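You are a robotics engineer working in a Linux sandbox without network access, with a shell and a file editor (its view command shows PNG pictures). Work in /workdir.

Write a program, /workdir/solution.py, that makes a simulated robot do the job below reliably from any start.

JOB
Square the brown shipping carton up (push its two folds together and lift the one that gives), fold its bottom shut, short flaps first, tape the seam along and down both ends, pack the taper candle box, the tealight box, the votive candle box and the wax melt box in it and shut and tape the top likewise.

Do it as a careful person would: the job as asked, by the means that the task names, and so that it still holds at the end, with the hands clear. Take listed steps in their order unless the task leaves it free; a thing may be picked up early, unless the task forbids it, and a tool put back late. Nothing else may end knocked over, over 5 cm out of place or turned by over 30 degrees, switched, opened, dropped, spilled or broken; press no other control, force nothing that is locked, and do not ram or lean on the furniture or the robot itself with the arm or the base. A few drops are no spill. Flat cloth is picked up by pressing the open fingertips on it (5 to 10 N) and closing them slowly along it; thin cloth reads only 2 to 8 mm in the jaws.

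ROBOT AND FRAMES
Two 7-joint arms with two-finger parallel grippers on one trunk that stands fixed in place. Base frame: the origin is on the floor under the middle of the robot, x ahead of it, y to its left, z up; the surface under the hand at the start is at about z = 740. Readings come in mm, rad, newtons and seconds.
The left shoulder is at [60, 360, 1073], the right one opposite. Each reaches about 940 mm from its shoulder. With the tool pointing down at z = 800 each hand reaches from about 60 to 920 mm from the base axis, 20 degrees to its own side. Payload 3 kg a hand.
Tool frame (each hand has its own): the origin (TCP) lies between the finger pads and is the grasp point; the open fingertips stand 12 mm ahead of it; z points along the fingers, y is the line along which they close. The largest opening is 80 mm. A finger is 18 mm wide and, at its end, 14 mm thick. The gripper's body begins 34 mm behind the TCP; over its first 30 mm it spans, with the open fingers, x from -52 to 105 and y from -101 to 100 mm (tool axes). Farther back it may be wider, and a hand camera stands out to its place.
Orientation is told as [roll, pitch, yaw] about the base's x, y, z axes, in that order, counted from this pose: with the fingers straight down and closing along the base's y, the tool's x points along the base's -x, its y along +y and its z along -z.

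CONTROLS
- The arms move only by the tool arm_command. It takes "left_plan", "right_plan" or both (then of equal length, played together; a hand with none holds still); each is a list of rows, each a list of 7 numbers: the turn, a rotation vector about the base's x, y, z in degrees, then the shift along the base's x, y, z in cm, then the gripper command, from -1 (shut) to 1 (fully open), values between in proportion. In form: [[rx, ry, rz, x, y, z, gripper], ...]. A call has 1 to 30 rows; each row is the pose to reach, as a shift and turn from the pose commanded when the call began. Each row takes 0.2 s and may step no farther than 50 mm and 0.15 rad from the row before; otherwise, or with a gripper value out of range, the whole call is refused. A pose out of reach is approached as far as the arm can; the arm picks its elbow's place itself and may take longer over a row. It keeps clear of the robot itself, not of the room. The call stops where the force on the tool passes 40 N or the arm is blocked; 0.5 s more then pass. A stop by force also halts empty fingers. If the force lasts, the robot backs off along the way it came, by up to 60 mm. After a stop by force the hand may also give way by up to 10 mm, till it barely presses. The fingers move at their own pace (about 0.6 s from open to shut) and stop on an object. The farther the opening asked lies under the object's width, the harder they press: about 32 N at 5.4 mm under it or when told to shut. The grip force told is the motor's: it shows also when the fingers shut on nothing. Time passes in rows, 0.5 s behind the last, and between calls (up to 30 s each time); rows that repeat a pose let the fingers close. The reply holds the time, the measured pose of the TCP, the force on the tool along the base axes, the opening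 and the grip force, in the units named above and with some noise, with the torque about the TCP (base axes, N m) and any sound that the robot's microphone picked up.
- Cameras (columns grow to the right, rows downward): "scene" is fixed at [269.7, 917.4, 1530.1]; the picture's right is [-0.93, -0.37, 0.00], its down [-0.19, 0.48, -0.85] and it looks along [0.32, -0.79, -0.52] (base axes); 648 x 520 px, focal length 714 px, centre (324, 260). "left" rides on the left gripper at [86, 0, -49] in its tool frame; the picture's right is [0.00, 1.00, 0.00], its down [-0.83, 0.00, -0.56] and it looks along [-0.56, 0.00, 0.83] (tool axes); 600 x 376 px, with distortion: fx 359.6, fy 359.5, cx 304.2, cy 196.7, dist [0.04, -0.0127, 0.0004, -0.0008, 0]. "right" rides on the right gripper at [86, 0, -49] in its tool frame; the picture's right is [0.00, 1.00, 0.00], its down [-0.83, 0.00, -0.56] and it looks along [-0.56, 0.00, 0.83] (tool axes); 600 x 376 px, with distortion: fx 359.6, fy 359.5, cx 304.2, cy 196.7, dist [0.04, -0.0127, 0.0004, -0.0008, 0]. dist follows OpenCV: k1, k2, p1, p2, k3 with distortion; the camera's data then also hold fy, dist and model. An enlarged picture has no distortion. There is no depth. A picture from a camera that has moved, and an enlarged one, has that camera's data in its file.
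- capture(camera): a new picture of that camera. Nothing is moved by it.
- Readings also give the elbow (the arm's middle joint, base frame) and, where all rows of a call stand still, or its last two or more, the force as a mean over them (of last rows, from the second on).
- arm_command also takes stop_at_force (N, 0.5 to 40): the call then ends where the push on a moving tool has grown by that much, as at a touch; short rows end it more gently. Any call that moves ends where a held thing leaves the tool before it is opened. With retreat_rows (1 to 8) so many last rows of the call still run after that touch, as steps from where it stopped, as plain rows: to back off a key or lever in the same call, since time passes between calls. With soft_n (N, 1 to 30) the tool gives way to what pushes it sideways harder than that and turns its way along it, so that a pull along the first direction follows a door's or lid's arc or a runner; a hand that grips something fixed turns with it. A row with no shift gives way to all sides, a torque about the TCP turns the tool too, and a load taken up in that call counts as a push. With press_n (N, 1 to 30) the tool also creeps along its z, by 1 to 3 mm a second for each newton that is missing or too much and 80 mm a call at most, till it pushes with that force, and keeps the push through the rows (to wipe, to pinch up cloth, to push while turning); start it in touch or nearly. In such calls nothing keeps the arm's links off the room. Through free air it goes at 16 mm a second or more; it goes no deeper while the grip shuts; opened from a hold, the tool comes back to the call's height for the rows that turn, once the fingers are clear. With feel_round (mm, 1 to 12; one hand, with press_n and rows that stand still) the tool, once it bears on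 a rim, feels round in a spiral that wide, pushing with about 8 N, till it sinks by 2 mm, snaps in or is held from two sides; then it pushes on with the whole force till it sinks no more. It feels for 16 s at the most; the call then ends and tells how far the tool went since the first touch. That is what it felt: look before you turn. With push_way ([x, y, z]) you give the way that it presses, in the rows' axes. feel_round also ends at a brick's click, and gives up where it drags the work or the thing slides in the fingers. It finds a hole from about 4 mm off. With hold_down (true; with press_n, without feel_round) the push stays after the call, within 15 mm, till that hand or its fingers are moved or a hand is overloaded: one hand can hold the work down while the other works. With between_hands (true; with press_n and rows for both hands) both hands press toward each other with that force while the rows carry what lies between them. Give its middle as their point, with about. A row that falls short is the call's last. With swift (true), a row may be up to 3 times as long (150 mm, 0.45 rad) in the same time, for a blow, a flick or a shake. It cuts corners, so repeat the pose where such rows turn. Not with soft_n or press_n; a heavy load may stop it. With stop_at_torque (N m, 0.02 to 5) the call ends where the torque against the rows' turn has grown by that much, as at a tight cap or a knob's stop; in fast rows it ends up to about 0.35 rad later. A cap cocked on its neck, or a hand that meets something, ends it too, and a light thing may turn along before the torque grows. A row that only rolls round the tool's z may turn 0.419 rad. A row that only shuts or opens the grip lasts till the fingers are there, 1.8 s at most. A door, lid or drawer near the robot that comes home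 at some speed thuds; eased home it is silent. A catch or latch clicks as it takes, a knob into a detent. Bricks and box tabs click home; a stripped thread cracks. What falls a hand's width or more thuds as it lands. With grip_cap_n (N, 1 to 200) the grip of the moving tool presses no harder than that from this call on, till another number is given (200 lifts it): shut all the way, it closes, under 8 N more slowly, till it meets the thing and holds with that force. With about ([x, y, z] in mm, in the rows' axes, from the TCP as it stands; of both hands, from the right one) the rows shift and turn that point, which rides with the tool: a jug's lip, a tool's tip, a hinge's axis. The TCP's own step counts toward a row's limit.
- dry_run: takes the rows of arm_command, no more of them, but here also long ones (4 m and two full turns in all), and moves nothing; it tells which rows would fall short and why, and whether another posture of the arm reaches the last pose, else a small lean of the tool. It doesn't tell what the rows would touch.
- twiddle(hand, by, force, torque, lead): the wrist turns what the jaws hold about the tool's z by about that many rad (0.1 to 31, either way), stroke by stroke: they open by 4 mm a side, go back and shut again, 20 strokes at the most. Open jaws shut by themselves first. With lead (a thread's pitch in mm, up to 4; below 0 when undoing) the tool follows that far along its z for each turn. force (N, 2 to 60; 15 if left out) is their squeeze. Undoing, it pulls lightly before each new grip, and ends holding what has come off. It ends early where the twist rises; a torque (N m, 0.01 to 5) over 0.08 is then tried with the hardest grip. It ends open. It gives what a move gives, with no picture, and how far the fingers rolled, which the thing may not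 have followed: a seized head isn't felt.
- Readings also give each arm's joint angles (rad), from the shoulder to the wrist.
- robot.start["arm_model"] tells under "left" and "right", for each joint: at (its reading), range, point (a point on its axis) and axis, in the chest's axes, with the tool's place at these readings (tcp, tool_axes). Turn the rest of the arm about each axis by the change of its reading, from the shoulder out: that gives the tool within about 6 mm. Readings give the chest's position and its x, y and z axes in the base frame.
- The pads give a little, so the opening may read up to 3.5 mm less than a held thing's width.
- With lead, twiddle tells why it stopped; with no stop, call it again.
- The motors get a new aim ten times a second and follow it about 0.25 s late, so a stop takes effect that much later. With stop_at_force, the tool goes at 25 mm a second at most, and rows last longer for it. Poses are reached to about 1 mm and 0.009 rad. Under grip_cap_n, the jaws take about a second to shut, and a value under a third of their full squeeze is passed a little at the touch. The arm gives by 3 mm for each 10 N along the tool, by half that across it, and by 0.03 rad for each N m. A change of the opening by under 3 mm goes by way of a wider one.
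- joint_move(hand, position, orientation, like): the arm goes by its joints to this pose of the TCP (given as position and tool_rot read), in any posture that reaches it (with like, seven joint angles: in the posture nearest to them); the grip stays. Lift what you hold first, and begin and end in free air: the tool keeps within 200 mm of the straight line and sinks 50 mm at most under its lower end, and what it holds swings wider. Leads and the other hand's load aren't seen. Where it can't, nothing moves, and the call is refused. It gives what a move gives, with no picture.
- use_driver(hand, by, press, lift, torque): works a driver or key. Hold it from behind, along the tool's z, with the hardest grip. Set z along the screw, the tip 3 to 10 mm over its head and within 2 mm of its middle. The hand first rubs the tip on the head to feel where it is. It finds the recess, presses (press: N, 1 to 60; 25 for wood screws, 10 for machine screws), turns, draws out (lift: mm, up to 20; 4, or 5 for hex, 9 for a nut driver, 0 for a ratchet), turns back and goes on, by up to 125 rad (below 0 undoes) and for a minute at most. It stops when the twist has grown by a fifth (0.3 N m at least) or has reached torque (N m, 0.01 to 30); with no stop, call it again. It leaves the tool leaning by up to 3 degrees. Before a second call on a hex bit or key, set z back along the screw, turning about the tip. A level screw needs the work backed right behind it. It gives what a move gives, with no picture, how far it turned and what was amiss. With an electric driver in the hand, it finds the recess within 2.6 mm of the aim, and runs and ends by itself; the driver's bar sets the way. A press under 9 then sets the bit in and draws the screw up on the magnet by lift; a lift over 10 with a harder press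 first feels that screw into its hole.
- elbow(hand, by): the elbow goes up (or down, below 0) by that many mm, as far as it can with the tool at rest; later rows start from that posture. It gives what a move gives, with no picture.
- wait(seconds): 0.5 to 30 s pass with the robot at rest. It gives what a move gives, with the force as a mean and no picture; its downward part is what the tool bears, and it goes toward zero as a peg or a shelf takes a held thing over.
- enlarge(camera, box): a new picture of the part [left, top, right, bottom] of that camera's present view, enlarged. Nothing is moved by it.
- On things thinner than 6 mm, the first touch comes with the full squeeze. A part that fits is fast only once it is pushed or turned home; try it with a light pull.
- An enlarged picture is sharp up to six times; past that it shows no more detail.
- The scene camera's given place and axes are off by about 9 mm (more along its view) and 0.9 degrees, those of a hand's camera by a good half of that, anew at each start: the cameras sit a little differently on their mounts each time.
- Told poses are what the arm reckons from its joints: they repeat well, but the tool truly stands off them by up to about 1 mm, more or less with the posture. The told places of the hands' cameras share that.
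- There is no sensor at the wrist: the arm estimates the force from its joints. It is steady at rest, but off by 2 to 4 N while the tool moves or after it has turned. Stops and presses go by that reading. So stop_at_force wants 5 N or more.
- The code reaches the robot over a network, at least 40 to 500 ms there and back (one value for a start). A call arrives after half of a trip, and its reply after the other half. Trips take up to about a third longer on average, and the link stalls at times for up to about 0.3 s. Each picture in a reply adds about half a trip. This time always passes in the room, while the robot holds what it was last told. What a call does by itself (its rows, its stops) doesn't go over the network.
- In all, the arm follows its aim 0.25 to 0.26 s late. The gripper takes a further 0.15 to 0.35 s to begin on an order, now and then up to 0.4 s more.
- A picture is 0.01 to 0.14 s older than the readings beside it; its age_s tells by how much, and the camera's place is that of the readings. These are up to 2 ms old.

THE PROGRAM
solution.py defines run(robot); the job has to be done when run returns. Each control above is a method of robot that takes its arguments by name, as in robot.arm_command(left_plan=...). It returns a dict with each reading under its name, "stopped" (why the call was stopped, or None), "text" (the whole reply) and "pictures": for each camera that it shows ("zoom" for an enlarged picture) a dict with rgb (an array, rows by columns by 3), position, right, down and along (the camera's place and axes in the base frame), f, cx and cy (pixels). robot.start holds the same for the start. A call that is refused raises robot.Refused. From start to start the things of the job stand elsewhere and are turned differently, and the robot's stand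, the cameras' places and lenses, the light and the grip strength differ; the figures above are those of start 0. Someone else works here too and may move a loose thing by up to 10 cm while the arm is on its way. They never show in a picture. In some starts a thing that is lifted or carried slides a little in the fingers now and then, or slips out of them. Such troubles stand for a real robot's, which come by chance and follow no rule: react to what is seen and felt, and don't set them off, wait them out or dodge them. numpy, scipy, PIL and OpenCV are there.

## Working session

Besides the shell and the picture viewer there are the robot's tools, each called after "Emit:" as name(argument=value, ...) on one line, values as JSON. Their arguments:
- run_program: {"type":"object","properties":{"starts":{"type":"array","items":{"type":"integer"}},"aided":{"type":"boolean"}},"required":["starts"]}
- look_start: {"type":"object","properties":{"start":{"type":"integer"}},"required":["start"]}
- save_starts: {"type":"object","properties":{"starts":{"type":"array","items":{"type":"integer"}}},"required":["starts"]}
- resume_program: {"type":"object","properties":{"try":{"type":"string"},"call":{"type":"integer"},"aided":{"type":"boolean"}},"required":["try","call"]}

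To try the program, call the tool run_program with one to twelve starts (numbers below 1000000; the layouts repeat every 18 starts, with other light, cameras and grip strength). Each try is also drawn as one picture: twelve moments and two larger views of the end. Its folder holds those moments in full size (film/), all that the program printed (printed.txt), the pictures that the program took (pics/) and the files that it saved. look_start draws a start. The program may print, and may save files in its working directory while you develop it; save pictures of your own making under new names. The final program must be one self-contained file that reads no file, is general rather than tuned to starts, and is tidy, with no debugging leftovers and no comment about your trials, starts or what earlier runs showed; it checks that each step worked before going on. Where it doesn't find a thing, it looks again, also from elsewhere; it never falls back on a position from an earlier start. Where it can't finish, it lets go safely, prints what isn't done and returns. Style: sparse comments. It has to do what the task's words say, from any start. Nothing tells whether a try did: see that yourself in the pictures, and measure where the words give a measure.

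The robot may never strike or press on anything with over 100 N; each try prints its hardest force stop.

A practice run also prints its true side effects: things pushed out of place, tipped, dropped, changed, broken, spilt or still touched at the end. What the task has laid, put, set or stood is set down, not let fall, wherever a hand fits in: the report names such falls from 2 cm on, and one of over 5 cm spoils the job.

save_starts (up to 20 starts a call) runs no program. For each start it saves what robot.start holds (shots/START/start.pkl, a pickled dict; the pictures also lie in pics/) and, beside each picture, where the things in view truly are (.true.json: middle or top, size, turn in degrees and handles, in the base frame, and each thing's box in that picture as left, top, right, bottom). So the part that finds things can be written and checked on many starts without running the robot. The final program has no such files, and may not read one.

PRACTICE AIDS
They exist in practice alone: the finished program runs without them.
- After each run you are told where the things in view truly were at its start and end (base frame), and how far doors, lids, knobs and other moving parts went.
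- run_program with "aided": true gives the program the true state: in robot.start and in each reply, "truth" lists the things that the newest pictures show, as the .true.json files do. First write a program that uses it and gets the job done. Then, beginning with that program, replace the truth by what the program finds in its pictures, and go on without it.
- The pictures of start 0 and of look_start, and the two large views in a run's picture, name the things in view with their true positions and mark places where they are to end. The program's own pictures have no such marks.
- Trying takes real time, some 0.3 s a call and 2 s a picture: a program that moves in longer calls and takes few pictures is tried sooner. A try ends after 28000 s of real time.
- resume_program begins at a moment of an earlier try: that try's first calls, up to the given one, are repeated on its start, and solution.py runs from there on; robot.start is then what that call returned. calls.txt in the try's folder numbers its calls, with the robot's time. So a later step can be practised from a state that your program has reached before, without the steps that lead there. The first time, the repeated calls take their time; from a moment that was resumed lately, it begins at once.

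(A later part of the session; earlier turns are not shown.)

```bash
cd /workdir && for s in 127 128 132 134 139 140 144; do echo "== $s"; cat runs/070_start$s/dbg.txt | cut -c1-170 | grep -v '^look' | tail -25; done; cat dev/drop.py
```

```text
== 127
287 fit_fallen_gun [711.8 268.5 125.8 793.1 -21.2 -90.4] 0.86 [734.0, 239.0, 789.0] 126.0 90
287 == draw t 652
295 press 11 9.7
311 C 187.0 [460.  -6.  15.  90.  44.  85.  36.  87.] 0.74 172
324 fit_fallen_gun [680.3 298.5 -68.5 795.   -7.9  91.6] 0.49
331 fit_fallen_gun [ 687.3  308.5  113.5  797.9   21.9 -102.3] 0.56 [695.0, 275.0, 817.0] 115.0 90
331 FAILED OutOfReach('the tape gun is out of reach') ['shut:1175', 'tape:1323', 'fetch_gun:1397', 'slide_gun:1466']
333 == folding and taping the bottom t 776
343 C 187.0 [460.  -7.  15.  90.  44.  85.  36.  87.] 0.73 166
343 == tape t 790
356 fit_fallen_gun [ 695.9  297.9  112.6  783.2   30.4 -102. ] 0.63 [695.0, 275.0, 817.0] 115.0 90
356 == hang_gun t 817
359 grip 34.9 25.8
365 !! stopped in row 30 (left hand): the force on the tool passed its limit at 40 N (the readings are from after the stop); the commanded pose is now the me
365 FAILED Failed('stopped in row 30 (left hand): the force on the tool passed its limit at 40 N (the readings are from after the stop); the commanded pose is now the mea
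373 == folding and taping the bottom t 874
383 C 187.0 [460.  -6.  15.  90.  44.  85.  36.  86.] 0.75 177
383 == tape t 888
396 fit_fallen_gun [547.2 778.7  83.  784.8 -15.6 -68.6] 0.65
404 fit_fallen_gun [ 814.2 -175.5  -30.3  811.9   49.8  -23.8] 0.54
411 fit_fallen_gun [ 969.7 -334.9  -24.9  808.3   -4.5   85.2] 0.47
418 fit_fallen_gun [545.7 792.2  83.8 749.5  -5.7 -71.6] 0.66 [559.0, 758.0, 789.0] 80.0 90
426 fit_fallen_gun [ 609.6  425.5  -58.2  944.6  -55.7 -104.5] 0.53
433 fit_fallen_gun [563.3 782.8  79.8 827.2 -16.   90.7] 0.85
433 FAILED Failed('the tape gun was not found') ['shut:1175', 'tape:1323', 'fetch_gun:1391', 'fallen_gun:843']
== 128
445 C 102.7 [497.  35.  21.  92.  -0.   0.   0.  -1.] 0.73 163
452 found tealight box [ 583.5 -302.9  -93.5] [0.5 1.1] -0.5
458 grip 40.9 41.0
466 set_down [-0.   0.3 -0.1]
471 == packing the votive candle box t 858
478 C 102.7 [496.  34.  22.  92.  -1.  -0.   0.   1.] 0.74 167
482 found votive candle box [ 837.4 -134.1 -135.5] [0.4 0.9] 0.5
487 grip 48.7 41.0
495 set_down [ 0.1  0.1 -0.1]
500 == packing the wax melt box t 911
507 C 102.7 [498.  32.  21.  92.  -1.   0.  -0.  -0.] 0.73 169
512 found wax melt box [ 704.3 -439.8  -43. ] [0.3 0.2] 0.0
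515 FAILED Failed('the wax melt box was moved') ['pack:1703', 'pick_up:1655', 'confirm:942']
522 == packing the wax melt box t 945
532 C 102.7 [498.  31.  21.  92.  -1.   0.  -0.   0.] 0.72 164
537 found wax melt box [ 726.1 -536.6  -42.4] [0.1 0.4] 0.6
537 FAILED OutOfReach('the wax melt box is out of reach') ['pack:1703', 'within_reach:1638']
544 == packing the wax melt box t 976
554 C 102.7 [498.  32.  21.  92.  -1.   0.  -0.  -0.] 0.73 170
559 found wax melt box [ 725.8 -537.2  -43. ] [-0.2 -0.2] 0.0
559 FAILED OutOfReach('the wax melt box is out of reach') ['pack:1703', 'within_reach:1638']
566 == packing the wax melt box t 1008
576 C 102.7 [498.  32.  21.  92.  -1.   0.  -0.  -0.] 0.74 171
581 found wax melt box [ 725.7 -536.8  -43.1] [-0.3  0.2] -0.1
581 FAILED OutOfReach('the wax melt box is out of reach') ['pack:1703', 'within_reach:1638']
== 132
825 == folding and taping the top t 1434
834 C 102.7 [485.  24.  18.  91.  -1.  63.   1.  49.] 0.80 227
834 == fold_short_flaps t 1443
851 C 102.7 [488.  24.  18.  91.   1.  64.   0.  51.] 0.79 224
851 == fold_long_flap t 1475
871 C 102.7 [488.   8.  11.  90.  -1.  84.  28.  85.] 0.79 213
871 == fold_long_flap t 1530
883 C 102.7 [490.  -2.   7.  90.   0.  86.  33.  84.] 0.75 195
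883 == fold_long_flap t 1553
895 C 102.7 [491. -10.   3.  90.  -0.  86.  35.  84.] 0.77 203
895 == fold_long_flap t 1577
907 C 102.7 [489.   6.   4.  91.  35.  85.  33.  85.] 0.75 179
907 == fold_long_flap t 1601
919 C 102.7 [490.  -4.  -0.  90.  31.  86.  37.  85.] 0.76 182
919 == fold_long_flap t 1625
931 C 102.7 [489.  11.  -0.  90.  38.  85.  33.  85.] 0.73 166
931 == fold_long_flap t 1648
943 C 102.7 [488.   1.  -4.  90.  36.  85.  37.  85.] 0.77 189
943 == tape t 1672
952 found tape gun [701.2 224.1 -75.3] [ 0.1 -0.8] 0.7
958 grip 22.0 31.0
960 held_gun [ 0.5 -0.1  0.  -3.3  1.3 -0.7]
963 held_gun [ 0.6 -0.1  0.  -3.1  1.3 -0.6]
966 DROP at [686.9 478.1 928.9] 29.2
968 FAILED Failed('dev drop') ['shut:1175', 'tape:1343']
== 134
779 held_gun [ 0.2  0.2  0.   0.3  0.2 -0.1]
787 == folding and taping the top t 1684
797 C 102.7 [492.  39.  22.  90.  42.  87.  41.  87.] 0.79 170
797 == tape t 1697
806 found tape gun [791.1 103.8 -78.5] [0.7 0.8] 0.5
812 grip 21.8 43.7
814 held_gun [-1.  -0.3  0.   0.3  0.4 -0.2]
817 held_gun [-0.6  0.   0.   0.2  0.3 -0.2]
823 held_gun [-0.1  0.2  0.   0.5  0.2 -0.4]
838 held_gun [ 0.1  0.2  0.   0.8  0.1 -0.4]
839 !! heard: rip, rip, rip
843 held_gun [ 1.7  0.2  0.   2.2 -0.5 -0.4]
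844 !! heard: rip, rip
846 !! heard: rip, rip, rip, rip
847 !! heard: rip, rip, rip, rip, rip
848 !! heard: rip
852 held_gun [ 1.3  0.5  0.   1.9 -0.4 -0.3]
854 !! heard: rip, rip, rip
855 !! heard: snap
867 held_gun [ 0.7  0.   0.   1.3 -0.3 -0.3]
881 C 102.7 [494.  39.  22.  90.  73.  83.  73.  83.] 0.67 111
881 == taped t 1899
893 taped True
893 == putting the tape gun back t 1920
893 == taking the hands away t 1920
== 139
434 == draw t 858
441 press 11 7.7
457 C 187.0 [525.  54.  22.  90.  44.  87.  37.  89.] 0.76 160
469 fit_fallen_gun [419.8 672.7  87.6 795.2 -12.3  92.6] 0.45
476 fit_fallen_gun [385.2 601.2 149.5 897.6 -62.9  29.3] 0.28
483 fit_fallen_gun [750.4 192.7 136.3 793.3 -21.  -91.3] 0.74 [777.0, 166.0, 789.0] 136.0 90
483 == draw t 967
491 press 11 10.1
505 C 187.0 [525.  54.  22.  90.  44.  86.  37.  88.] 0.76 162
518 fit_fallen_gun [411.  631.9  91.7 768.1 -12.1 -92.8] 0.44
526 fit_fallen_gun [ 341.6  552.3  151.5  984.6  -53.4 -146.4] 0.19
534 fit_fallen_gun [763.5 179.8 135.5 793.5 -20.9 -91.5] 0.74 [790.0, 153.0, 789.0] 135.0 90
534 == draw t 1076
542 press 11 9.8
558 C 187.0 [525.  53.  22.  90.  44.  87.  37.  89.] 0.75 153
570 fit_fallen_gun [418.8 655.9  90.4 773.6 -18.4 -92.7] 0.45
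578 fit_fallen_gun [345.8 548.6 151.5 990.6 -60.4  41.4] 0.20
586 fit_fallen_gun [731.9 214.2 140.6 790.4  -4.8 -91.5] 0.49 [753.0, 190.0, 817.0] 135.0 90
586 FAILED OutOfReach('the tape gun is out of reach') ['shut:1175', 'tape:1323', 'fetch_gun:1397', 'slide_gun:1466']
590 == folding and taping the bottom t 1200
598 C 187.0 [525.  54.  22.  90.  44.  86.  37.  86.] 0.75 157
598 == tape t 1208
610 fit_fallen_gun [731.2 209.9 135.7 792.8 -11.4 -90.2] 0.56 [753.0, 190.0, 817.0] 135.0 90
610 == tip_gun t 1229
612 FAILED Failed("stopped in row 13 (left hand): the force on the tool changed by as much as was asked; the commanded pose now lies on the row's line, as far along as th
== 140
845 C 102.7 [493.  23.  20.  91.  44.  86.  41.  85.] 0.78 160
858 fit_fallen_gun [531.  451.4 -99.7 768.8  -0.4  -0.1] 0.84 [527.0, 489.0, 769.0] -100.0 0
866 fit_fallen_gun [530.6 451.4 -99.6 769.3  -0.1   0.3] 0.86 [527.0, 489.0, 769.0] -100.0 0
877 C 102.7 [493.  23.  20.  91.  44.  86.  42.  86.] 0.77 157
886 found tape gun [530.8 451.7 -99.3] [0.7 0.3] 0.7
891 grip 22.0 35.8
893 held_gun [-0.9  0.6  0.  -1.3  0.8 -1.3]
896 held_gun [-0.9  0.7  0.  -1.4  0.5 -1.1]
902 held_gun [ 0.1  0.3  0.  -0.8  0.4 -0.7]
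917 held_gun [-0.1 -0.2  0.  -0.9  0.4 -0.7]
918 !! heard: rip, rip, rip
922 held_gun [ 2.2  0.3  0.   0.7  0.2 -0.8]
923 !! heard: rip, rip
925 !! heard: rip, rip, rip, rip
926 !! heard: rip, rip, rip, rip, rip
927 !! heard: rip
931 held_gun [ 1.9  0.4  0.   0.3  0.4 -0.8]
933 !! heard: rip, rip, rip
934 !! heard: snap
946 held_gun [ 1.7  0.5  0.  -0.5  0.6 -0.7]
959 C 102.7 [494.  23.  20.  91.  73.  82.  83.  84.] 0.64 90
959 == taped t 1826
971 taped True
971 == putting the tape gun back t 1844
971 == taking the hands away t 1844
== 144
638 C 102.7 [535.  46.  23.  91.  44.  88.  42.  88.] 0.80 194
638 == tape t 1410
651 fit_fallen_gun [ 864.1  519.8 -169.5  793.7  -21.8  -90.7] 0.68 [900.0, 526.0, 789.0] -171.0 90
659 fit_fallen_gun [ 862.9  518.8 -170.2  792.2  -21.   -90. ] 0.80 [900.0, 526.0, 789.0] -171.0 90
659 == draw t 1452
669 press 11 10.7
683 C 102.7 [535.  46.  23.  91.  44.  87.  42.  88.] 0.81 197
696 fit_fallen_gun [ 902.8  538.8 -170.9  791.7  -21.2  -89.7] 0.83 [939.0, 544.0, 789.0] -172.0 90
704 fit_fallen_gun [ 901.7  537.5 -170.9  792.6  -20.9  -90.5] 0.80 [939.0, 544.0, 789.0] -172.0 90
704 == draw t 1542
714 press 11 10.5
729 C 102.7 [535.  46.  23.  91.  44.  88.  42.  88.] 0.80 194
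742 fit_fallen_gun [ 921.4  548.  -175.1  791.6  -20.7  -89.4] 0.84 [958.0, 551.0, 789.0] -175.0 90
750 fit_fallen_gun [920.1 546.5 185.5 792.9 -21.  -90.6] 0.80 [958.0, 551.0, 789.0] -175.0 90
750 == draw t 1636
759 press 11 10.1
773 C 102.7 [535.  46.  23.  91.  44.  88.  42.  88.] 0.79 191
786 fit_fallen_gun [1029.4  517.4   25.2  765.    48.2   82.6] 0.51
794 fit_fallen_gun [ 998.3  538.3 -171.5  793.   -20.9  -90.6] 0.81 [1036.0, 545.0, 789.0] -172.0 90
794 FAILED OutOfReach('the tape gun is out of reach') ['shut:1175', 'tape:1323', 'fetch_gun:1397', 'slide_gun:1466']
798 == folding and taping the top t 1743
809 C 102.7 [535.  46.  23.  91.  44.  88.  42.  88.] 0.79 190
809 == tape t 1757
822 fit_fallen_gun [ 998.7  538.3 -171.4  792.8  -20.8  -90.5] 0.82 [1036.0, 545.0, 789.0] -172.0 90
822 FAILED OutOfReach('the tape gun is out of reach') ['shut:1175', 'tape:1323', 'fetch_gun:1397', 'slide_gun:1466']
_drop = {}; _todo = {}
@_hook(Arms, '__init__')
def _(old, self, robot):
    old(self, robot)
    r = np.random.default_rng(int(robot.start['pictures']['scene']['rgb'].sum()))
    def some(*ranges): return int(r.integers(*ranges[r.integers(len(ranges))]))
    _todo.update({st: some((10, 50), (20, 60), (40, 66)) for st in (4, 11)})
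    for st in (7, 8, 9, 10):
        if r.random() < 0.3: _todo[st] = some((4, 10), (6, 14))
    dbg('drops', _todo)
@_hook(Arms, 'grip')
def _(old, self, h, *a):
    old(self, h, *a); _drop[h] = _todo.pop(_stage[0], None)
@_hook(Arms, 'play')
def _(old, self, rows, **o):
    for h in rows:
        if _drop.get(h) is not None and self.opening[h] == 0 and self.width(h) > 15:
            n = len(rows[h])
            if _drop[h] < n:
                k = _drop.pop(h)
                if k: old(self, {a: r[:k] for a, r in rows.items()}, **o)
                old(self, {h: [self.aim[h]] * 5}, grip_cap_n=1)
                w = self.width(h); dbg('DROP at', self.aim[h][0], w)
                self.opening[h] = w + (40 if h == L else 10); old(self, {h: [self.aim[h]] * 8}, grip_cap_n=200)
                self.opening[h] = 0; old(self, {h: [self.aim[h]] * 4})
                self.last['stopped'] = 'dev drop'; return False
            _drop[h] -= n
    return old(self, rows, **o)
```

```bash
cd /workdir && cat src/c_fit.py
```

```text
class View:
    """A hand camera's picture without distortion, with maps of its edges in twelve directions."""

    WAYS = 12

    def __init__(self, picture, mount, opening=80., shrink=1):
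        self.mount = mount
        self.place = np.array(picture['position'], float)
        self.axes = np.column_stack([picture[key] for key in ('right', 'down', 'along')])
        self.focal, self.centre = vec(picture['f'], picture.get('fy', picture['f'])), vec(picture['cx'], picture['cy'])
        lens = np.diag([*self.focal, 1.])
        lens[:2, 2] = self.centre
        self.rgb = cv2.undistort(np.maximum(picture['rgb'], 1).astype(np.uint8), lens, vec(*picture.get('dist', [0] * 5)))
        if shrink > 1:
            self.rgb = cv2.resize(self.rgb, None, fx=1 / shrink, fy=1 / shrink, interpolation=cv2.INTER_AREA)
            self.focal, self.centre = self.focal / shrink, (self.centre + 0.5) / shrink - 0.5
        rows, columns = np.indices(self.rgb.shape[:2])
        aside = np.abs(columns - self.centre[0]) / self.focal[0]
        fingers = (rows > self.centre[1] + 0.27 * self.focal[1]) & (aside > opening / 216 - 0.07) & (aside < opening / 160 + 0.35)
        self.clear = cv2.erode(self.rgb.any(2).astype(np.uint8), np.ones((9, 9)), borderValue=0).astype(bool) & ~fingers

        r, g, b = cv2.split(np.log(cv2.GaussianBlur(self.rgb.astype(np.float32), (0, 0), 1) + 8))
        self.tint = np.dstack([r - g, g - b])

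        r, g, b = cv2.split(np.log(cv2.GaussianBlur(self.rgb.astype(np.float32), (0, 0), 0.7) + 25))
        layers = cv2.merge([(r + g + b) / 3, r - g, (g - b) * 0.7])
        layers -= 0.8 * cv2.GaussianBlur(layers, (0, 0), 3)
        slopes = [cv2.Scharr(layers, -1, *order) for order in ((1, 0), (0, 1))]
        grid = np.dstack(np.mgrid[-6:7, -6:7][::-1])
        strength = []
        for way in np.arange(self.WAYS) * 180 / self.WAYS:
            along, across = heading(way)[:2], heading(way + 90)[:2]
            line = np.exp(-(grid @ along) ** 2 / 18 - (grid @ across) ** 2 / 0.4)
            slope = cv2.filter2D(cv2.addWeighted(slopes[0], across[0], slopes[1], across[1], 0), -1, line / line.sum())
            strength.append(np.linalg.norm(slope, axis=2))
        strength = np.array(strength)
        strength = np.maximum(strength - 0.8 * np.roll(strength, self.WAYS // 2, 0), 0) / max(3 * np.median(strength[::3]), 0.1)
        self.strength = strength
        near = np.array([cv2.GaussianBlur(cv2.dilate(self.belief(s), np.ones((11, 11))), (0, 0), 3) for s in strength])
        self.near = near - 0.6 * near.mean(0) - 0.15

    @staticmethod
    def belief(strength):
        return strength ** 2 / (1 + strength ** 2)

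    def eye(self):
        return self.place + self.axes @ self.mount[:3]

    def true_axes(self):
        return self.axes @ cv2.Rodrigues(np.radians(self.mount[3:]))[0]

    def project(self, points):
        d = (points - self.eye()) @ self.true_axes()
        return self.centre + self.focal * d[..., :2] / np.maximum(d[..., 2:], 1e-3)

    def on_level(self, pixels, z):
        rays = np.c_[(pixels - self.centre) / self.focal, np.ones(len(pixels))] @ self.true_axes().T
        return self.eye() + rays * (z - self.eye()[2]) / np.minimum(rays[:, 2:], -1e-3)

    def shows(self, pixels):
        return self.read(self.clear, pixels)[0]

    def coloured(self, colour):
        a, b = cv2.split(self.tint)
        return {'red': (a > 0.28) & (b < 0.45 * a), 'blue': (a < -0.12) & (b < -0.14),
                'green': (a < -0.15) & (b > 0.05), 'yellow': (b > 0.8) & (a < 0.24 * b) & (a > 0)}[colour]

    def blobs(self, colour, z):
        """Where patches of a colour would lie if they were at that height."""
        mask = cv2.morphologyEx(self.coloured(colour).astype(np.uint8), cv2.MORPH_CLOSE, np.ones((5, 5)))
        _, _, stats, middles = cv2.connectedComponentsWithStats(mask)
        return self.on_level(middles[1:][stats[1:, cv2.CC_STAT_AREA] > 120], z)

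    def read(self, maps, pixels, *layer):
        column, row = [np.clip(pixels[..., i] + 0.5, 0, self.clear.shape[1 - i] - 1).astype(int) for i in (0, 1)]
        return maps[(*layer, row, column)], self.clear[row, column]

    def directions(self, points, tangents):
        along = self.project(points + tangents) - self.project(points)
        angle = np.arctan2(along[:, 1], along[:, 0])
        return np.rint(angle / np.pi * self.WAYS).astype(int) % self.WAYS, np.c_[-np.sin(angle), np.cos(angle)]

    def match(self, points, tangents, blur, contrast=1.):
        """For each point of a model's edge: its normal, the likeliest edge pixel on it and that pixel's weight."""
        pixels = self.project(points)
        way, normal = self.directions(points, tangents)
        offsets = np.arange(-np.ceil(2.5 * blur) - 1, np.ceil(2.5 * blur) + 2)
        line = pixels[:, None] + offsets[:, None] * normal[:, None]
        profile = map_coordinates(self.strength, [way[:, None] + 0 * offsets, line[..., 1], line[..., 0]], order=1)
        before, here, after = profile[:, :-2], profile[:, 1:-1], profile[:, 2:]
        offset = offsets[1:-1] + (after - before) / np.maximum(2 * (2 * here - before - after), 1e-6)
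        weight = ((here > before) & (here >= after)) * self.belief(here / contrast) * np.exp(-(offset / blur) ** 2 / 2)
        best = np.arange(len(points)), (weight * here ** 0.2).argmax(1)
        return normal, pixels + normal * np.clip(offset[best], -99, 99)[:, None], weight[best]


def block(size, pace=12.):
    """A block's half size and its edges as rows of point, tangent and the two faces' normals."""
    half, axes, rows = np.array(size) / 2, np.eye(3), []
    for i, j, k in ((0, 1, 2), (1, 2, 0), (2, 0, 1)):
        count = int(size[i] / pace)
        for a, b, t in itertools.product((-1, 1), (-1, 1), (np.arange(count) - (count - 1) / 2) * pace):
            rows.append([axes[i] * t + (axes[j] * a + axes[k] * b) * half, axes[i], axes[j] * a, axes[k] * b])
    return half, np.array(rows)


def ring(radius, pace=7., face=Z):
    """One rim of a cylinder, in the form of a block."""
    angles = np.linspace(0, 360, int(2 * np.pi * radius / pace), endpoint=False)
    return np.zeros(3), np.array([[heading(a) * radius, heading(a + 90), face, face] for a in angles])


def sheet(corners, core, pace=7.):
    """A sheet's core and the outline of its underside, in the form of a block."""
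    sides = itertools.pairwise(at_height(corner, 0) for corner in corners + corners[:1])
    return vec(*core) / 2, np.array([[point, unit(b - a), -Z, -Z] for a, b in sides for point in steps([a, b], pace)])


def cylinder(radius, height, pace=7.):
    """A cylinder's core and both its rims, in the form of a block."""
    rows = [[point + up * height / 2, tangent, unit(point), up] for point, tangent, _, _ in ring(radius, pace)[1] for up in (Z, -Z)]
    return vec(0.68 * radius, 0.68 * radius, height / 2 - 1), np.array(rows)


class Model:
    """Rigid parts, and a function that places them for a state [x, y, yaw, ...]."""

    def __init__(self, parts, placing, give):
        self.halves = np.array([half for half, _ in parts])
        self.rows = np.concatenate([rows for _, rows in parts])
        self.owner = np.concatenate([[i] * len(rows) for i, (_, rows) in enumerate(parts)]).astype(int)
        self.placing = placing
        self.give = vec(*give)

    def points(self, state, which):
        origins, turns = self.placing(state)
        return origins[self.owner[which]] + np.einsum('nij,nj->ni', turns[self.owner[which]], self.rows[which, 0])

    def visible(self, state, view):
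        """Indices, places and tangents of the edge points that face the camera and aren't hidden or joined."""
        origins, turns = self.placing(state)
        points, tangents, a, b = np.einsum('nij,nkj->kni', turns[self.owner], self.rows)
        points = points + origins[self.owner]
        sight = view.eye() - points
        which = np.flatnonzero(np.maximum((sight * a).sum(1), (sight * b).sum(1)) > 0)

        def local(p):
            return (p - origins[:, None]) @ turns

        halves = self.halves[:, None]
        for out, back in ((a, b), (b, a)):
            which = which[~(np.abs(local((points + 1.2 * out - 0.7 * back)[which])) < halves).all(2).any(0)]
        start = local((points + 0.2 * (a + b))[which])
        way = local(view.eye()[None]) - start + 1e-9
        enter, leave = (-np.sign(way) * halves - start) / way, (np.sign(way) * halves - start) / way
        which = which[~(np.maximum(enter.max(2), 0) < leave.min(2)).any(0)]
        return which, points[which], tangents[which]

    def matches(self, state, view, blur, contrast=1.):
        which, points, tangents = self.visible(state, view)
        shown = view.shows(view.project(points))
        return which[shown], *view.match(points[shown], tangents[shown], blur, contrast)

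    def support(self, state, views, blur=1.5, contrast=1., part=None):
        """How well each visible edge point is borne out by the pictures, from 0 to 1."""
        matches = [self.matches(state, view, blur, contrast) for view in views]
        return np.concatenate([weight if part is None else weight[self.owner[which] == part] for which, _, _, weight in matches])

    def merit(self, *arguments):
        return (self.support(*arguments) - 0.3).sum()

    def search(self, states, views, reach, pace, count):
        """The best few of some states, each slid over the table."""
        line = np.arange(-(reach // pace), reach // pace + 1) * pace
        shifts = np.array(list(itertools.product(line, line, [0.])))
        found = []
        for state in states:
            score = np.zeros(len(shifts))
            for view in views:
                _, points, tangents = self.visible(state, view)
                stride = 1 + len(points) // 90
                points, tangents = points[::stride], tangents[::stride]
                value, inside = view.read(view.near, view.project(points + shifts[:, None]), view.directions(points, tangents)[0])
                score += (value * inside).sum(1) * stride
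            found.append((score.max(), np.r_[state[:2] + shifts[score.argmax(), :2], state[2:]]))
        best = []
        for _, state in sorted(found, key=lambda f: -f[0]):
            if all(np.abs(state - other).max() > 11 for other in best):
                best.append(state)
        return best[:count]

    def refine(self, state, views, blurs=(6, 4, 3, 2, 1.5, 1.2)):
        state = state.copy()
        adjust([(self, state, views)], blurs)
        return state


MOUNT_GIVE = vec(4, 4, 10, 0.4, 0.4, 0.4)


def adjust(sightings, blurs, mounts=()):
    """Fits the states of (model, state, views), and the cameras' mount errors if given, in place."""
    unknowns = [*mounts, *(state for _, state, _ in sightings)]
    gives = np.concatenate([MOUNT_GIVE] * len(mounts) + [model.give for model, _, _ in sightings])
    first = np.cumsum([0] + [len(u) for u in unknowns])
    for blur in blurs:
        normal, pull = np.eye(len(gives)), np.zeros(len(gives))
        pull[:6 * len(mounts)] = -np.ravel(mounts) / gives[:6 * len(mounts)]
        for model, state, views in sightings:
            for view in views:
                which, across, found, weight = model.matches(state, view, blur)

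                def misses():
                    return ((found - view.project(model.points(state, which))) * across).sum(1)

                miss, slopes = misses(), np.zeros((len(gives), len(which)))
                for values, start in zip(unknowns, first):
                    if len(which) and (values is state or values is view.mount):
                        for i in np.flatnonzero(gives[start:start + len(values)]):
                            values[i] += 0.01
                            slopes[start + i] = (miss - misses()) * 100 * gives[start + i]
                            values[i] -= 0.01
                normal += slopes * weight / (2 * blur) ** 2 @ slopes.T
                pull += slopes * weight / (2 * blur) ** 2 @ miss
        change = np.linalg.solve(normal, pull) * gives
        for values, start in zip(unknowns, first):
            values += change[start:start + len(values)]


def carton_model(rim=None, skew_give=10):
    """Lying, or standing with its upper hinges at rim. State: x, y, yaw, skew and the four upper flaps' bends."""
    lengths, heights = vec(LONG, SHORT, LONG, SHORT) - BOARD, vec(LONG_HIGH, SHORT_HIGH, LONG_HIGH, SHORT_HIGH)
    parts = [block((length, BOARD, height)) for length, height in zip(lengths, heights)]
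    parts += [block((length - 5, BOARD, FLAP)) for length in lengths] * 2

    def placing(state):
        along = np.array([X, heading(state[3]), -X, -heading(state[3])])
        inward = along[:, [1, 0, 2]] * (-1, 1, 0)
        middles = np.roll(along * lengths[:, None], 1, 0) / 2 - inward * BOARD / 2
        bends = np.r_[np.zeros(4), state[4:], np.full(4, 90 if rim == UPRIGHT else 180)][:, None]
        along, up = np.tile(along, (3, 1)), Z * cos(bends) + np.tile(inward, (3, 1)) * sin(bends)
        origins = np.tile(middles, (3, 1)) + Z * np.r_[0 * heights, heights, -heights][:, None] / 2
        origins[4:] += up[4:] * FLAP / 2
        turn = rot(Z, state[2])
        if rim:
            origins += Z * (rim - LONG_HIGH / 2)
        else:
            origins, turn = origins - middles[0] + Y * BOARD / 2, turn @ rot(X, 90)
        return at_height(state, TABLE) + origins @ turn.T, turn @ np.stack([along, np.cross(up, along), up], 2)

    return Model(parts, placing, (30, 30, 10, skew_give) + (10 if rim else 0,) * 4)


def rigid_model(parts, origins):
    """State: x, y, yaw of a thing on the table."""
    def placing(state):
        turn = rot(Z, state[2])
        return at_height(state, TABLE) + np.array(origins) @ turn.T, np.array([turn] * len(parts))
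    return Model(parts, placing, (30, 30, 20))


@functools.cache
def box_model(size):
    return rigid_model([block(size, 7)], [(0, 0, size[2] / 2)])


def gun_axes(state):
    return rot(Z, state[2]) @ rot(Y, state[4]) @ rot(X, state[5])


def gun_point(state, point=(0, 0, 0)):
    return state[[0, 1, 3]] + np.array(point) @ gun_axes(state).T


def on_edge(gun):
    return abs(gun_axes(gun)[2, 1]) > 0.88


def free_model(parts, origins, give):
    """State: x, y, yaw, z, pitch, roll."""
    return Model(parts, lambda state: (gun_point(state, origins), np.array([gun_axes(state)] * len(parts))), give)


FLAT_CARTON, LYING_CARTON = carton_model(skew_give=0), carton_model()
STANDING_CARTON = {rim: carton_model(rim) for rim in (UPRIGHT, UPENDED)}
LYING_GUN = rigid_model([ring(54), ring(38), ring(12.5), block((128, 20, 29), 7)],
                        [(0, 0, 53), (0, 0, 53), (103.5, -59.5, 55), (-123.5, -26.5, 29)])
FALLEN_GUN = free_model([cylinder(54, 48), ring(38), ring(38, face=-Z), cylinder(12.5, 52), block((128, 20, 29), 7),
                         sheet([(-55, -25), (80, -40), (122, -50), (129, -41), (50, 30), (-55, 30)], (100, 58, 1))],
                        [(0, 0, 0), (0, 0, 24), (0, 0, -24), (103.5, -59.5, 0), (-123.5, -26.5, 0), (-20, -16, -29)],
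                        (30, 30, 20, 30, 20, 20))
HELD_GUN = free_model([ring(radius, 2) for radius in (54, 38, 36, 14)], np.outer((24, 24, 25, 28.5), Z), (9, 9, 0, 9, 9, 3))
```

```bash
cd /workdir && cat src/c_eyes.py; cat dev/mc.py dev/map.py; sed -n 1,80p src/z_dev.py
```

```text
class Eyes:
    """Finds the things with the hand cameras and keeps where each was last seen."""

    SURVEY = [{L: (vec(760, 230, TABLE), 50, 20, 400), R: (vec(620, -380, TABLE), -60, 25, 420)},
              {L: (vec(620, 180, TABLE), -20, 34, 520), R: (vec(720, -280, TABLE), 5, 30, 500)},
              {L: (vec(600, 50, TABLE), -90, 42, 500), R: (vec(560, -50, TABLE), 90, 42, 500)},
              {L: (vec(520, 130, TABLE), -170, 25, 480), R: (vec(520, -220, TABLE), 170, 25, 480)}]
    FLAP_STAGES = [(0, 0, 0, 0), (0, 61, 0, 61), (0, 75, 42, 75), (42, 85, 42, 85), (90, 90, 90, 90)]

    def __init__(self, robot, arms):
        self.robot, self.arms = robot, arms
        self.mounts = {h: np.zeros(6) for h in (L, R)}
        self.places, self.sizes = {}, {**BOXES, GUN: GUN_BULK}
        self.carton_model, self.carton, self.rim = FLAT_CARTON, None, None
        self.views, self.seen_at = [], None
        self.handled = set()
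        self.edge = None

    def look(self, *hands, shrink=1):
        self.arms.wait()
        return [View(self.arms.note(self.robot.capture(camera=h))['pictures'][h], self.mounts[h], self.arms.width(h), shrink)
                for h in hands]

    def viewpoint(self, h, target, bearing, slope, distance):
        """An easy pose from which the camera looks at a target, as nearly along the bearing as may be."""
        def pose(turn, nearer):
            Q = rot(Z, bearing + turn) @ rot(Y, 34 - slope + nearer) @ DOWN
            return target - Q @ (distance * vec(-0.56, 0, 0.83) + vec(86, 0, -49)), Q

        def cost(change):
            p, Q = pose(*change)
            wrist = p - 200 * Q[:, 2]
            folded = (330 if h == L else 470) - np.linalg.norm((p - SHOULDER[h])[:2])
            excess = vec(3 * stretch(h, (p, Q)) + 30, 2 * (30 - self.arms.wrist_room(h, (p, Q))), folded,
                         self.arms.wall + 150 - min(p[1], wrist[1]), 290 - min(p[0], wrist[0]))
            return abs(change[0]) + 3 * abs(change[1]) + np.maximum(excess, 0).sum()
        return self.arms.drawn_in(h, pose(*min(itertools.product(range(-180, 180, 10), (0, 10, 20, -10, -20)), key=cost)))

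    def look_at(self, sights, height=1080):
        self.arms.travel({h: self.viewpoint(h, *sight) for h, sight in sights.items()}, height)
        return self.look(*sights)

    def survey(self):
        """Finds everything from several sides, and with that how the cameras really sit on the hands."""
        views = [view for sights in self.SURVEY for view in self.look_at(sights, 1040)]
        states = FLAT_CARTON.search([vec(530, 60, yaw, 2, 0, 0, 0, 0) for yaw in range(-180, 180, 5)], views[2:], 240, 12, 6)
        self.carton = max((FLAT_CARTON.refine(state, views, (8, 6, 4, 4)) for state in states),
                          key=lambda state: FLAT_CARTON.merit(state, views, 4))
        for name in COLOURS:
            self.locate(name, views, 5)
        sightings = [(FLAT_CARTON, self.carton, views)] + [(self.model(name), state, views) for name, state in self.places.items()]
        adjust(sightings, (12, 10, 8, 8, 6, 6, 5, 4, 4, 3, 3, 2, 2, 1.5, 1.2, 1.2), list(self.mounts.values()))
        if FLAT_CARTON.support(self.carton, views).mean() < 0.3:
            raise Failed('the flat carton was not found')
        self.places.clear()
        for name in COLOURS:
            self.locate(name, views)

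        def line_support(start, tangent):
            points = start + np.outer(np.arange(0, 1100, 14), tangent)
            middle = at_height(self.carton, TABLE) + heading(self.carton[2]) * 85
            points = points[clearance(points, middle, self.carton[2], (410, 273, 7)) > 5]
            return sum(((view.match(points, tangent, 2)[2] - 0.35) * view.shows(view.project(points))).sum() for view in views)
        self.edge = max(range(200, 560, 2), key=lambda x: line_support(vec(x, -520, TABLE), Y))
        self.arms.wall = max(range(-750, -440, 2), key=lambda y: line_support(vec(self.edge, y, TABLE), X))

    # Boxes and gun

    def model(self, name):
        return LYING_GUN if name == GUN else box_model(self.sizes[name])

    def locate(self, name, views, blur=1.5):
        """Takes a box's or the gun's place on the table from pictures, if they show it well."""
        spots = []
        for p in np.concatenate([view.blobs(COLOURS[name], TABLE + 35) for view in views]):
            if 200 < p[0] < 1100 and abs(p[1]) < 750 and all(np.linalg.norm(p - q) > 40 for q in spots):
                spots.append(p)
        if name == GUN:
            kinds = [(GUN_BULK, LYING_GUN, [heading(a) * 25 + Z * 54 for a in range(0, 360, 90)])]
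        else:
            length, width, height = BOXES[name]
            kinds = [(size, box_model(size), size * np.array(list(itertools.product((-0.44, 0.44), (-0.3, 0.3), [1]))))
                     for size in ((length, width, height), (length, height, width), (height, width, length))]
        found, masks = [], [view.coloured(COLOURS[name]) for view in views]
        for size, model, painted in kinds if name in self.handled else kinds[:1]:
            for spot in spots:
                turned = [vec(*spot[:2], yaw) for yaw in range(-180, 180 if name == GUN else 0, 9)]
                for state in model.search(turned, views, 49, 7, 2):
                    state = model.refine(state, views, np.maximum((6, 4, 3, 2, 1.5, 1.5), blur))
                    support = model.support(state, views, blur)
                    paint = at_height(state, TABLE) + painted @ rot(Z, state[2]).T
                    right, shown = np.hstack([view.read(mask, view.project(paint)) for view, mask in zip(views, masks)])
                    if len(support) > 30 and support.mean() > 0.62 and right[shown].sum() > 0.4 * shown.sum():
                        found.append((support.mean(), state, size))
        if found:
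            _, self.places[name], self.sizes[name] = max(found, key=lambda f: f[0])
        return bool(found)

    def find(self, name, h, height):
        """A close look at a thing, then wider ones until it is found."""
        sights = [sights[h] for sights in self.SURVEY] + [(vec(650, 480 * SIDE[h], TABLE), 0, 30, 520)]
        if name in self.places:
            place = at_height(self.places[name], TABLE + 30)
            bearing = azimuth(place - SHOULDER[h]) + 30
            sights = [(place, bearing, 34, 340), (place, bearing - 70, 30, 450)] + sights
        for sight in sights:
            if self.locate(name, self.look_at({h: sight}, height)):
                return self.places[name]
        raise Failed(f'the {name} was not found')

    def fit_fallen_gun(self, views, spot):
        """Seeks the red handle in the space round a spot, then turns the rest of the gun about it."""
        corner, pace = at_height(spot - 328, TABLE), 8
        grid = corner + pace * np.moveaxis(np.indices((83, 83, 42)), 0, -1)
        seen = np.array([view.read(view.coloured('red'), view.project(grid)) for view in views])
        redness = (seen[:, 0] & seen[:, 1]).sum(0) / (seen[:, 1].sum(0) + 1.)
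        for name in self.places.keys() & BOXES:
            redness *= clearance(grid, self.places[name], self.places[name][2], self.sizes[name]) > 15
        butts = grid.reshape(-1, 3)[np.argsort(-redness, None)[:1500]]
        slants = list(itertools.product(range(-180, 180, 8), range(-80, 81, 8)))
        ways = np.array([heading(yaw) * cos(pitch) - Z * sin(pitch) for yaw, pitch in slants])

        def red_at(*distances):
            return sum(map_coordinates(redness, (butts - corner + ways[:, None] * d).T / pace, order=0) for d in distances)

        score, states = red_at(0, 20, 40, 60, 80, 100) - red_at(-35, 125), []
        for _ in range(12):
            i, j = np.unravel_index(score.argmax(), score.shape)
            score[np.ix_(np.linalg.norm(butts - butts[i], axis=1) < 55, ways @ ways[j] > 0.8)] = -1
            yaw, pitch = slants[j]
            rolled = [vec(0, 0, yaw, 0, pitch, roll) for roll in range(-180, 180, 15)]
            for state in rolled:
                state[[0, 1, 3]] = butts[i] - gun_axes(state) @ GUN_BUTT
            resting = [vec(*(butts[i] + heading(yaw) * 165)[:2], yaw + turn, TABLE + z, *slant)
                       for turn in range(-24, 25, 8) for z, *slant in GUN_RESTS]
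            states += FALLEN_GUN.search(rolled + resting, views, 63, 9, 2)
        for count, blurs in ((24, (8, 8, 6, 5)), (4, (4, 3, 2, 1.5, 1.5))):
            states = sorted((FALLEN_GUN.refine(state, views, blurs) for state in states[:count]),
                            key=lambda state: (0.4 - FALLEN_GUN.support(state, views, blurs[-1], 2)).sum())
        return states[0]

    def fallen_gun(self):
        """Finds the gun however it lies."""
        self.see_carton()
        self.arms.park(R)
        for spot in self.places[GUN], (700, 100), (650, 450), (450, 250):
            spot = at_height(spot, TABLE + GUN_MIDDLE)
            for _ in range(2):
                target = np.clip(spot, (380, 0, TABLE), (950, 650, 1000))
                sights = [(target, azimuth(target - SHOULDER[L]) + turn, 25, 400) for turn in (45, -45)]
                views = self.views + [self.look_at({L: sight})[0] for sight in sights]
                state = self.fit_fallen_gun(views, spot)
                support = FALLEN_GUN.support(state, views)
                former, spot = spot, gun_point(state, -45 * X)
                if len(support) < 60 or support.mean() < 0.35 or spot[2] < TABLE + 15:
                    break
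                if support.mean() > 0.47 and np.linalg.norm(spot - former) < 120:
                    self.places[GUN] = state[:3]
                    return state
        raise Failed('the tape gun was not found')

    def held_gun(self):
        """How the gun lies in the left hand, off its place in a true grip, from the rims of its roll."""
        view, = self.look(L, shrink=3)
        p, Q = self.arms.pose(L)
        view.place, view.axes = GUN_TOOL @ Q.T @ (view.place - p) + GUN_GRIP, GUN_TOOL @ Q.T @ view.axes
        swung = [vec(0, 0, 0, z + slide, -0.77 * z, 0) for z in range(-18, 19, 6) for slide in range(-24, 13, 4)]
        guesses = [np.zeros(6), *HELD_GUN.search(swung, [view], 24, 2, 6)]
        for _ in range(3):
            states = [HELD_GUN.refine(guess, [view], (5, 4, 3, 3, 2, 2, 1.5, 1.5, 1, 1)) for guess in guesses]
            state = max(states + guesses, key=lambda state: HELD_GUN.merit(state, [view], 1))
            guesses = [state] + [state * (1, 0, 0, 1, 1, 0) + vec(1, 0, 0, 2, -2, 0) * by for by in range(-2, 3)]
        support = HELD_GUN.support(state, [view])
        if len(support) < 40 or support.mean() < 0.6:
            raise Failed('the tape gun is not in the hand')
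        return state

    # Carton

    def expect(self, rim, centre, yaw):
        self.rim, self.carton = rim, vec(*centre[:2], yaw, 90, 0, 0, 0, 0)

    def fit_carton(self, rim, wide):
        """The merit, model, state and rim of the best fit to the last views."""
        (x, y, yaw), views = self.carton[:3], self.views
        yaws = yaw + np.arange(-180 if wide else -30, 180 if wide else 31, 5)
        if rim:
            shapes = [(90, *bends) for bends in self.FLAP_STAGES] + [(skew, 0, 0, 0, 0) for skew in (62, 71, 80, 100, 109, 118)]
            kinds = [(STANDING_CARTON[rim], shapes)]
            yaws = range(-65, 115, 5) if wide else yaws
        else:
            kinds = [(FLAT_CARTON, [(2, 0, 0, 0, 0)]), (LYING_CARTON, [(skew, 0, 0, 0, 0) for skew in range(10, 91, 8)])]
        found = []
        for model, shapes in kinds:
            guesses = [vec(x, y, yaw, *shape) for yaw in yaws for shape in shapes]
            for state in model.search(guesses, views, 200 if wide else 50, 10, 4):
                state = model.refine(state, views, (8, 6, 5, 4, 3, 3))
                if model is not LYING_CARTON or state[3] > 6:
                    found.append((model.merit(state, views, 3, 3), model, state))
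        _, model, state = max(found, key=lambda f: f[0])
        if rim:
            for flap in (4, 6, 5, 7):
                bent = [np.r_[state[:flap], bend, state[flap + 1:]] for bend in (state[flap], *range(-30, 91, 5))]
                state = max(bent, key=lambda s: (model.support(s, views, 3, 4, flap) - 0.4).sum() - abs(s[flap] - state[flap]) / 10)
        state = model.refine(state, views, (3, 3, 2, 2, 1.5, 1.2))
        # Shut and bottom up, the carton has much the same outline as open and upright: the tape tells which it is.
        return model.merit(state, views, 2, 3) + 40 * (rim == UPENDED and self.tape_on_top(state, rim)), model, state, rim

    def see_carton(self, *other_rims):
        """The carton's middle, its long direction, its skew and its upper flaps' bends."""
        for turn, slope, distance in ((0, 38, 480), (-35, 30, 520), (25, 40, 520)):
            if self.seen_at == self.arms.last['clock']:
                break
            target = at_height(self.carton, TABLE + (self.rim - 40 if self.rim else 85 * sin(self.carton[3])))
            if not self.rim:
                target += heading(self.carton[2]) * 85 * cos(self.carton[3])
            self.views = self.look_at({L: (target, turn - 35, slope, distance), R: (target, turn + 145, slope, distance)})
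            self.arms.relax(L, R)
            for wide in (False, True):
                merit, *fit = max((self.fit_carton(rim, wide) for rim in {self.rim, *other_rims}), key=lambda fit: fit[0])
                if merit > (45 if wide else 70):
                    self.carton_model, self.carton, self.rim = fit
                    self.seen_at = self.arms.last['clock']
                    self.follow_things()
                    break
        if self.seen_at != self.arms.last['clock']:
            raise Failed('the carton was not found')
        return at_height(self.carton, TABLE), heading(self.carton[2]), self.carton[3], self.carton[4:].copy()

    def follow_things(self):
        for name, place in list(self.places.items()):
            if self.model(name).merit(place, self.views, 1.5, 2) < 10:
                self.locate(name, self.views)

    def stands(self, wanted, former):
        """Whether the carton has been turned from one posture to the other."""
        self.see_carton(wanted, former)
        return self.rim == wanted

    def in_carton(self, name):
        centre, s = at_height(self.carton, TABLE + 40), heading(self.carton[2])
        for bearing in (90, 0):
            view, = self.look_at({R: (centre, self.carton[2] + bearing, 5, 330)}, TABLE + 250)
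            if any(clearance(p, centre, azimuth(s), (LONG, SHORT, 99)) < 0 for p in view.blobs(COLOURS[name], centre[2])):
                self.places.pop(name, None)
                return True
        return False

    def confirm(self, *hands, name=None):
        """A last look before touching the carton or a named thing, in case it was moved meanwhile."""
        views = self.look(*hands, shrink=2)
        model, state = (self.model(name), self.places[name]) if name else (self.carton_model, self.carton)
        nearby, rival = [model.refine(s, views, (4, 3, 2)) for s in (state, *model.search([state], views, 110, 10, 1))]
        if np.linalg.norm((nearby - state)[:2]) < 6:
            state = nearby
        here, there = [model.support(s, views, 3) for s in (state, rival)]
        elsewhere = np.linalg.norm((rival - state)[:2]) > 12 and there.sum() > here.sum()
        if len(here) > 10 and here.mean() < max(0.4, there.mean() - 0.12 if elsewhere else 0):
            raise Failed(f'the {name or "carton"} was moved')

    @staticmethod
    def tape_cover(views, points, across):
        """The share of points on the seam where a picture shows tape that differs from the card beside it."""
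        covered = np.zeros(len(points), bool)
        for view in views:
            lanes = points[:, None] + np.outer((-62, -54, 54, 62, -8, -4, 0, 4, 8), across)
            tint, inside = view.read(view.tint, view.project(lanes))
            middle = np.median(tint[:, 4:], 1)
            unlike = np.min([np.linalg.norm(middle - tint[:, side].mean(1), axis=1) for side in ([0, 1], [2, 3])], 0)
            covered |= inside.all(1) & (unlike > 0.13)
        return covered.mean()

    def tape_on_top(self, carton, rim):
        seam = at_height(carton, TABLE + rim + 2) + np.outer(np.arange(-110, 111, 5), heading(carton[2]))
        return self.tape_cover(self.views, seam, heading(carton[2] + 90)) > 0.85
exec(open('/workdir/dev/load.py').read())
class Rob:
    start={h+k:v for h in (L,R) for k,v in (('_position',[500,0,1100]),('_tool_rot',[0,0,0]),('_gripper_force',0),('_grip_width',80))}
def job(f):
    st=pickle.load(open(f,'rb'))['eyes']; J=Job(Rob()); vars(J.eyes).update(st); J.arms.wall=st['wall']; J.gun_home=J.eyes.places[GUN]; return J
def tape_states(pattern):
    for d in sorted(glob.glob('/workdir/runs/'+pattern)):
        for m in re.finditer(r'^(\d+) == tape t',open(d+'/dbg.txt').read(),re.M): yield f'{d}/state_{m[1]}.pkl'
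exec(open('/workdir/dev/mc.py').read())
from multiprocessing import Pool
Job.draw=lambda s,h,n,t,w:(h,w)
def cell(a):
    f,x,y=a; J=job(f); e=J.eyes; rng=np.random.default_rng(x*1000+y+5000); ok=n=0
    for i in range(6):
        z,*sl=GUN_RESTS[i%2]; g=vec(x,y,rng.uniform(-180,180),TABLE+z,*sl)
        if not all(clearance(FALLEN_GUN.points(g,slice(None)),*b).min()>0 for b in J.blocks(GUN)): continue
        n+=1
        try:
            for _ in range(3):
                e.places[GUN]=g[:3].copy()
                if J.gun_grips(g): ok+=1; break
                g[:3]+=J.slide_gun(g)[1][-1]
        except Failed: pass
    return f'{ok}/{n}'
for f in sys.argv[1:]:
    J=job(f); print(f,J.eyes.carton,J.eyes.rim,J.eyes.edge,[p[:2] for p in J.eyes.places.values()])
    xs,ys=range(550,1001,75),range(550,-251,-100)
    with Pool() as p: r=p.map(cell,[(f,x,y) for x in xs for y in ys])
    print('    ',*[f'{y:4d}' for y in ys])
    for i,x in enumerate(xs): print(f'{x:4d}',*[f'{v:>4}' for v in r[i*len(ys):(i+1)*len(ys)]])


import pickle, base64, time, traceback
np.set_printoptions(precision=1, suppress=True, linewidth=200)
_count = [0]; _truth = {}; _pics = {}
def dbg(*a):
    with open('dbg.txt', 'a') as f: print(_count[0], *a, file=f)
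def _hook(cls, name):
    old = getattr(cls, name)
    def deco(f): setattr(cls, name, lambda self, *a, **k: f(old, self, *a, **k))
    return deco
@_hook(Arms, 'note')
def _(old, self, reply):
    _count[0] += 1
    extra = [l[:150] for l in reply['text'].split('\n') if not l.startswith(('clock', 'left_', 'right_', 'chest')) and 'joints allow' not in l and 'so far' not in l and 'as much as was asked' not in l and l != 'taken' and l.strip()]
    extra = [l.replace('hand out of reach, approached as far as the arm can', 'SHORT').replace('(1 is at the shoulder)', '') for l in extra if 'mean over' not in l and not l.endswith('can: row 1')]
    if extra: dbg('!!', *extra)
    _truth.update({t['name'].replace('brown shipping carton', 'C').replace('red tape', 'tape'): t for t in reply.get('truth') or []})
    _pics.update(reply.get('pictures') or {})
    if 'left_position' in reply:
        with open('log.txt', 'a') as f:
            for h in (L, R): print(_count[0], h[0], *[np.round(reply[h + k], d).tolist() for k, d in (('_position', 0), ('_tool_rot', 2), ('_force', 1), ('_joint angles', 2), ('_elbow', 0), ('_grip_width', 1))], file=f)
    return old(self, reply)
@_hook(Eyes, 'look')
def _(old, self, *hands, **k):
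    _truth.clear(); _pics.clear()
    v = old(self, *hands, **k)
    who = [f.name for f in traceback.extract_stack() if f.name not in ('_', '<lambda>', 'look_at')][-1]
    pickle.dump(dict(pics=_pics, truth=_truth, poses={h: self.arms.pose(h) for h in (L, R)}, widths={h: self.arms.width(h) for h in (L, R)}, eyes=_state(self), stage=_stage[0], count=_count[0]), open(f'look_{_count[0]:03d}_{who}.pkl', 'wb'))
    return v
def _state(e): return {k: v for k, v in vars(e).items() if k in ('mounts', 'places', 'sizes', 'carton', 'rim', 'edge', 'handled')} | dict(wall=e.arms.wall)
@_hook(Eyes, 'fit_carton')
def _(old, self, rim, wide=False):
    ok = old(self, rim, wide)
    dbg('C', rim, *([ok[2].round(), f'{ok[1].support(ok[2], self.views).mean():.2f}', round(ok[0])] if ok else ['NOT FOUND', wide]))
    return ok
@_hook(Eyes, 'find')
def _(old, self, name, *a):
    p = old(self, name, *a); t = _truth.get(name)
    dbg('found', name, p, *([(p - t['centre'] - rot(Z, t['yaw']) @ vec(36.5, 9.6, 0) * (name == GUN))[:2], round(wrap(p[2] - t['yaw'], 180), 1)] if t else []))
    return p
def _tell(cls, name, show):
    @_hook(cls, name)
    def _(old, self, *a, **k):
        r = old(self, *a, **k); dbg(name, *show(self, a, r)); return r
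_tell(Eyes, 'survey', lambda s, a, r: [s.edge, s.arms.wall, *s.mounts.values(), *[p.round() for p in s.places.values()]])
_tell(Eyes, 'fit_fallen_gun', lambda s, a, r: [r, f'{FALLEN_GUN.support(r, a[0]).mean():.2f}', *[_truth[GUN][k] for k in ('centre', 'yaw', 'tilt') if GUN in _truth]])
_tell(Eyes, 'held_gun', lambda s, a, r: [r])
_tell(Job, 'taped', lambda s, a, r: [r])
_tell(Arms, 'press', lambda s, a, r: [a[1], round(r, 1)])
_tell(Arms, 'grip', lambda s, a, r: [s.width(a[0]), s.squeeze(a[0])])
_tell(Job, 'set_down', lambda s, a, r: [s.arms.pose(R)[0] - a[0][0]])
def save_state(j, what):
    dbg('==', what, 't', round(j.arms.last['clock']))
    pickle.dump(dict(eyes=_state(j.eyes) | dict(gun_home=j.gun_home), stage=_stage[0], count=_count[0], poses={h: j.arms.pose(h) for h in (L, R)}), open(f'state_{_count[0]}.pkl', 'wb'))
for _n in ('fold_short_flaps', 'fold_long_flap', 'tape', 'draw', 'carry', 'taped', 'tip_gun', 'hang_gun'):
    _hook(Job, _n)(lambda old, self, *a, n=_n: (save_state(self, n), old(self, *a))[1])
_stage = [0]
@_hook(Job, 'plan')
def _(old, self):
    def wrapped(i, what, step):
        def go():
            _stage[0] = i; save_state(self, what)
            try: step()
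            except Exception as e:
                dbg('FAILED', repr(e), [f'{f.name}:{f.lineno}' for f in traceback.extract_tb(e.__traceback__) if f.name not in ('_', '<lambda>', 'go')])
                _fails[0] += 1
                if _fails[0] > DEV['fails']: raise Halt
                raise
        return what, go
    first = 0
    if DEV['resume']:
        st = min(pickle.loads(base64.b64decode(DEV['resume'])), key=lambda st: sum(np.linalg.norm(st['poses'][h][0] - self.arms.pose(h)[0]) for h in (L, R))); vars(self.eyes).update(st['eyes']); self.arms.wall = st['eyes']['wall']; self.gun_home = st['eyes'].get('gun_home'); self.eyes.sizes[GUN] = GUN_BULK; first = st['stage']; _count[0] = st['count']
    return [wrapped(i, *p) for i, p in enumerate(old(self))][first:DEV['until']]
_fails = [0]
class Halt(Exception): pass
_run = run
def run(robot):
    try: _run(robot)
    except Halt: print('halted at call', _count[0])
```

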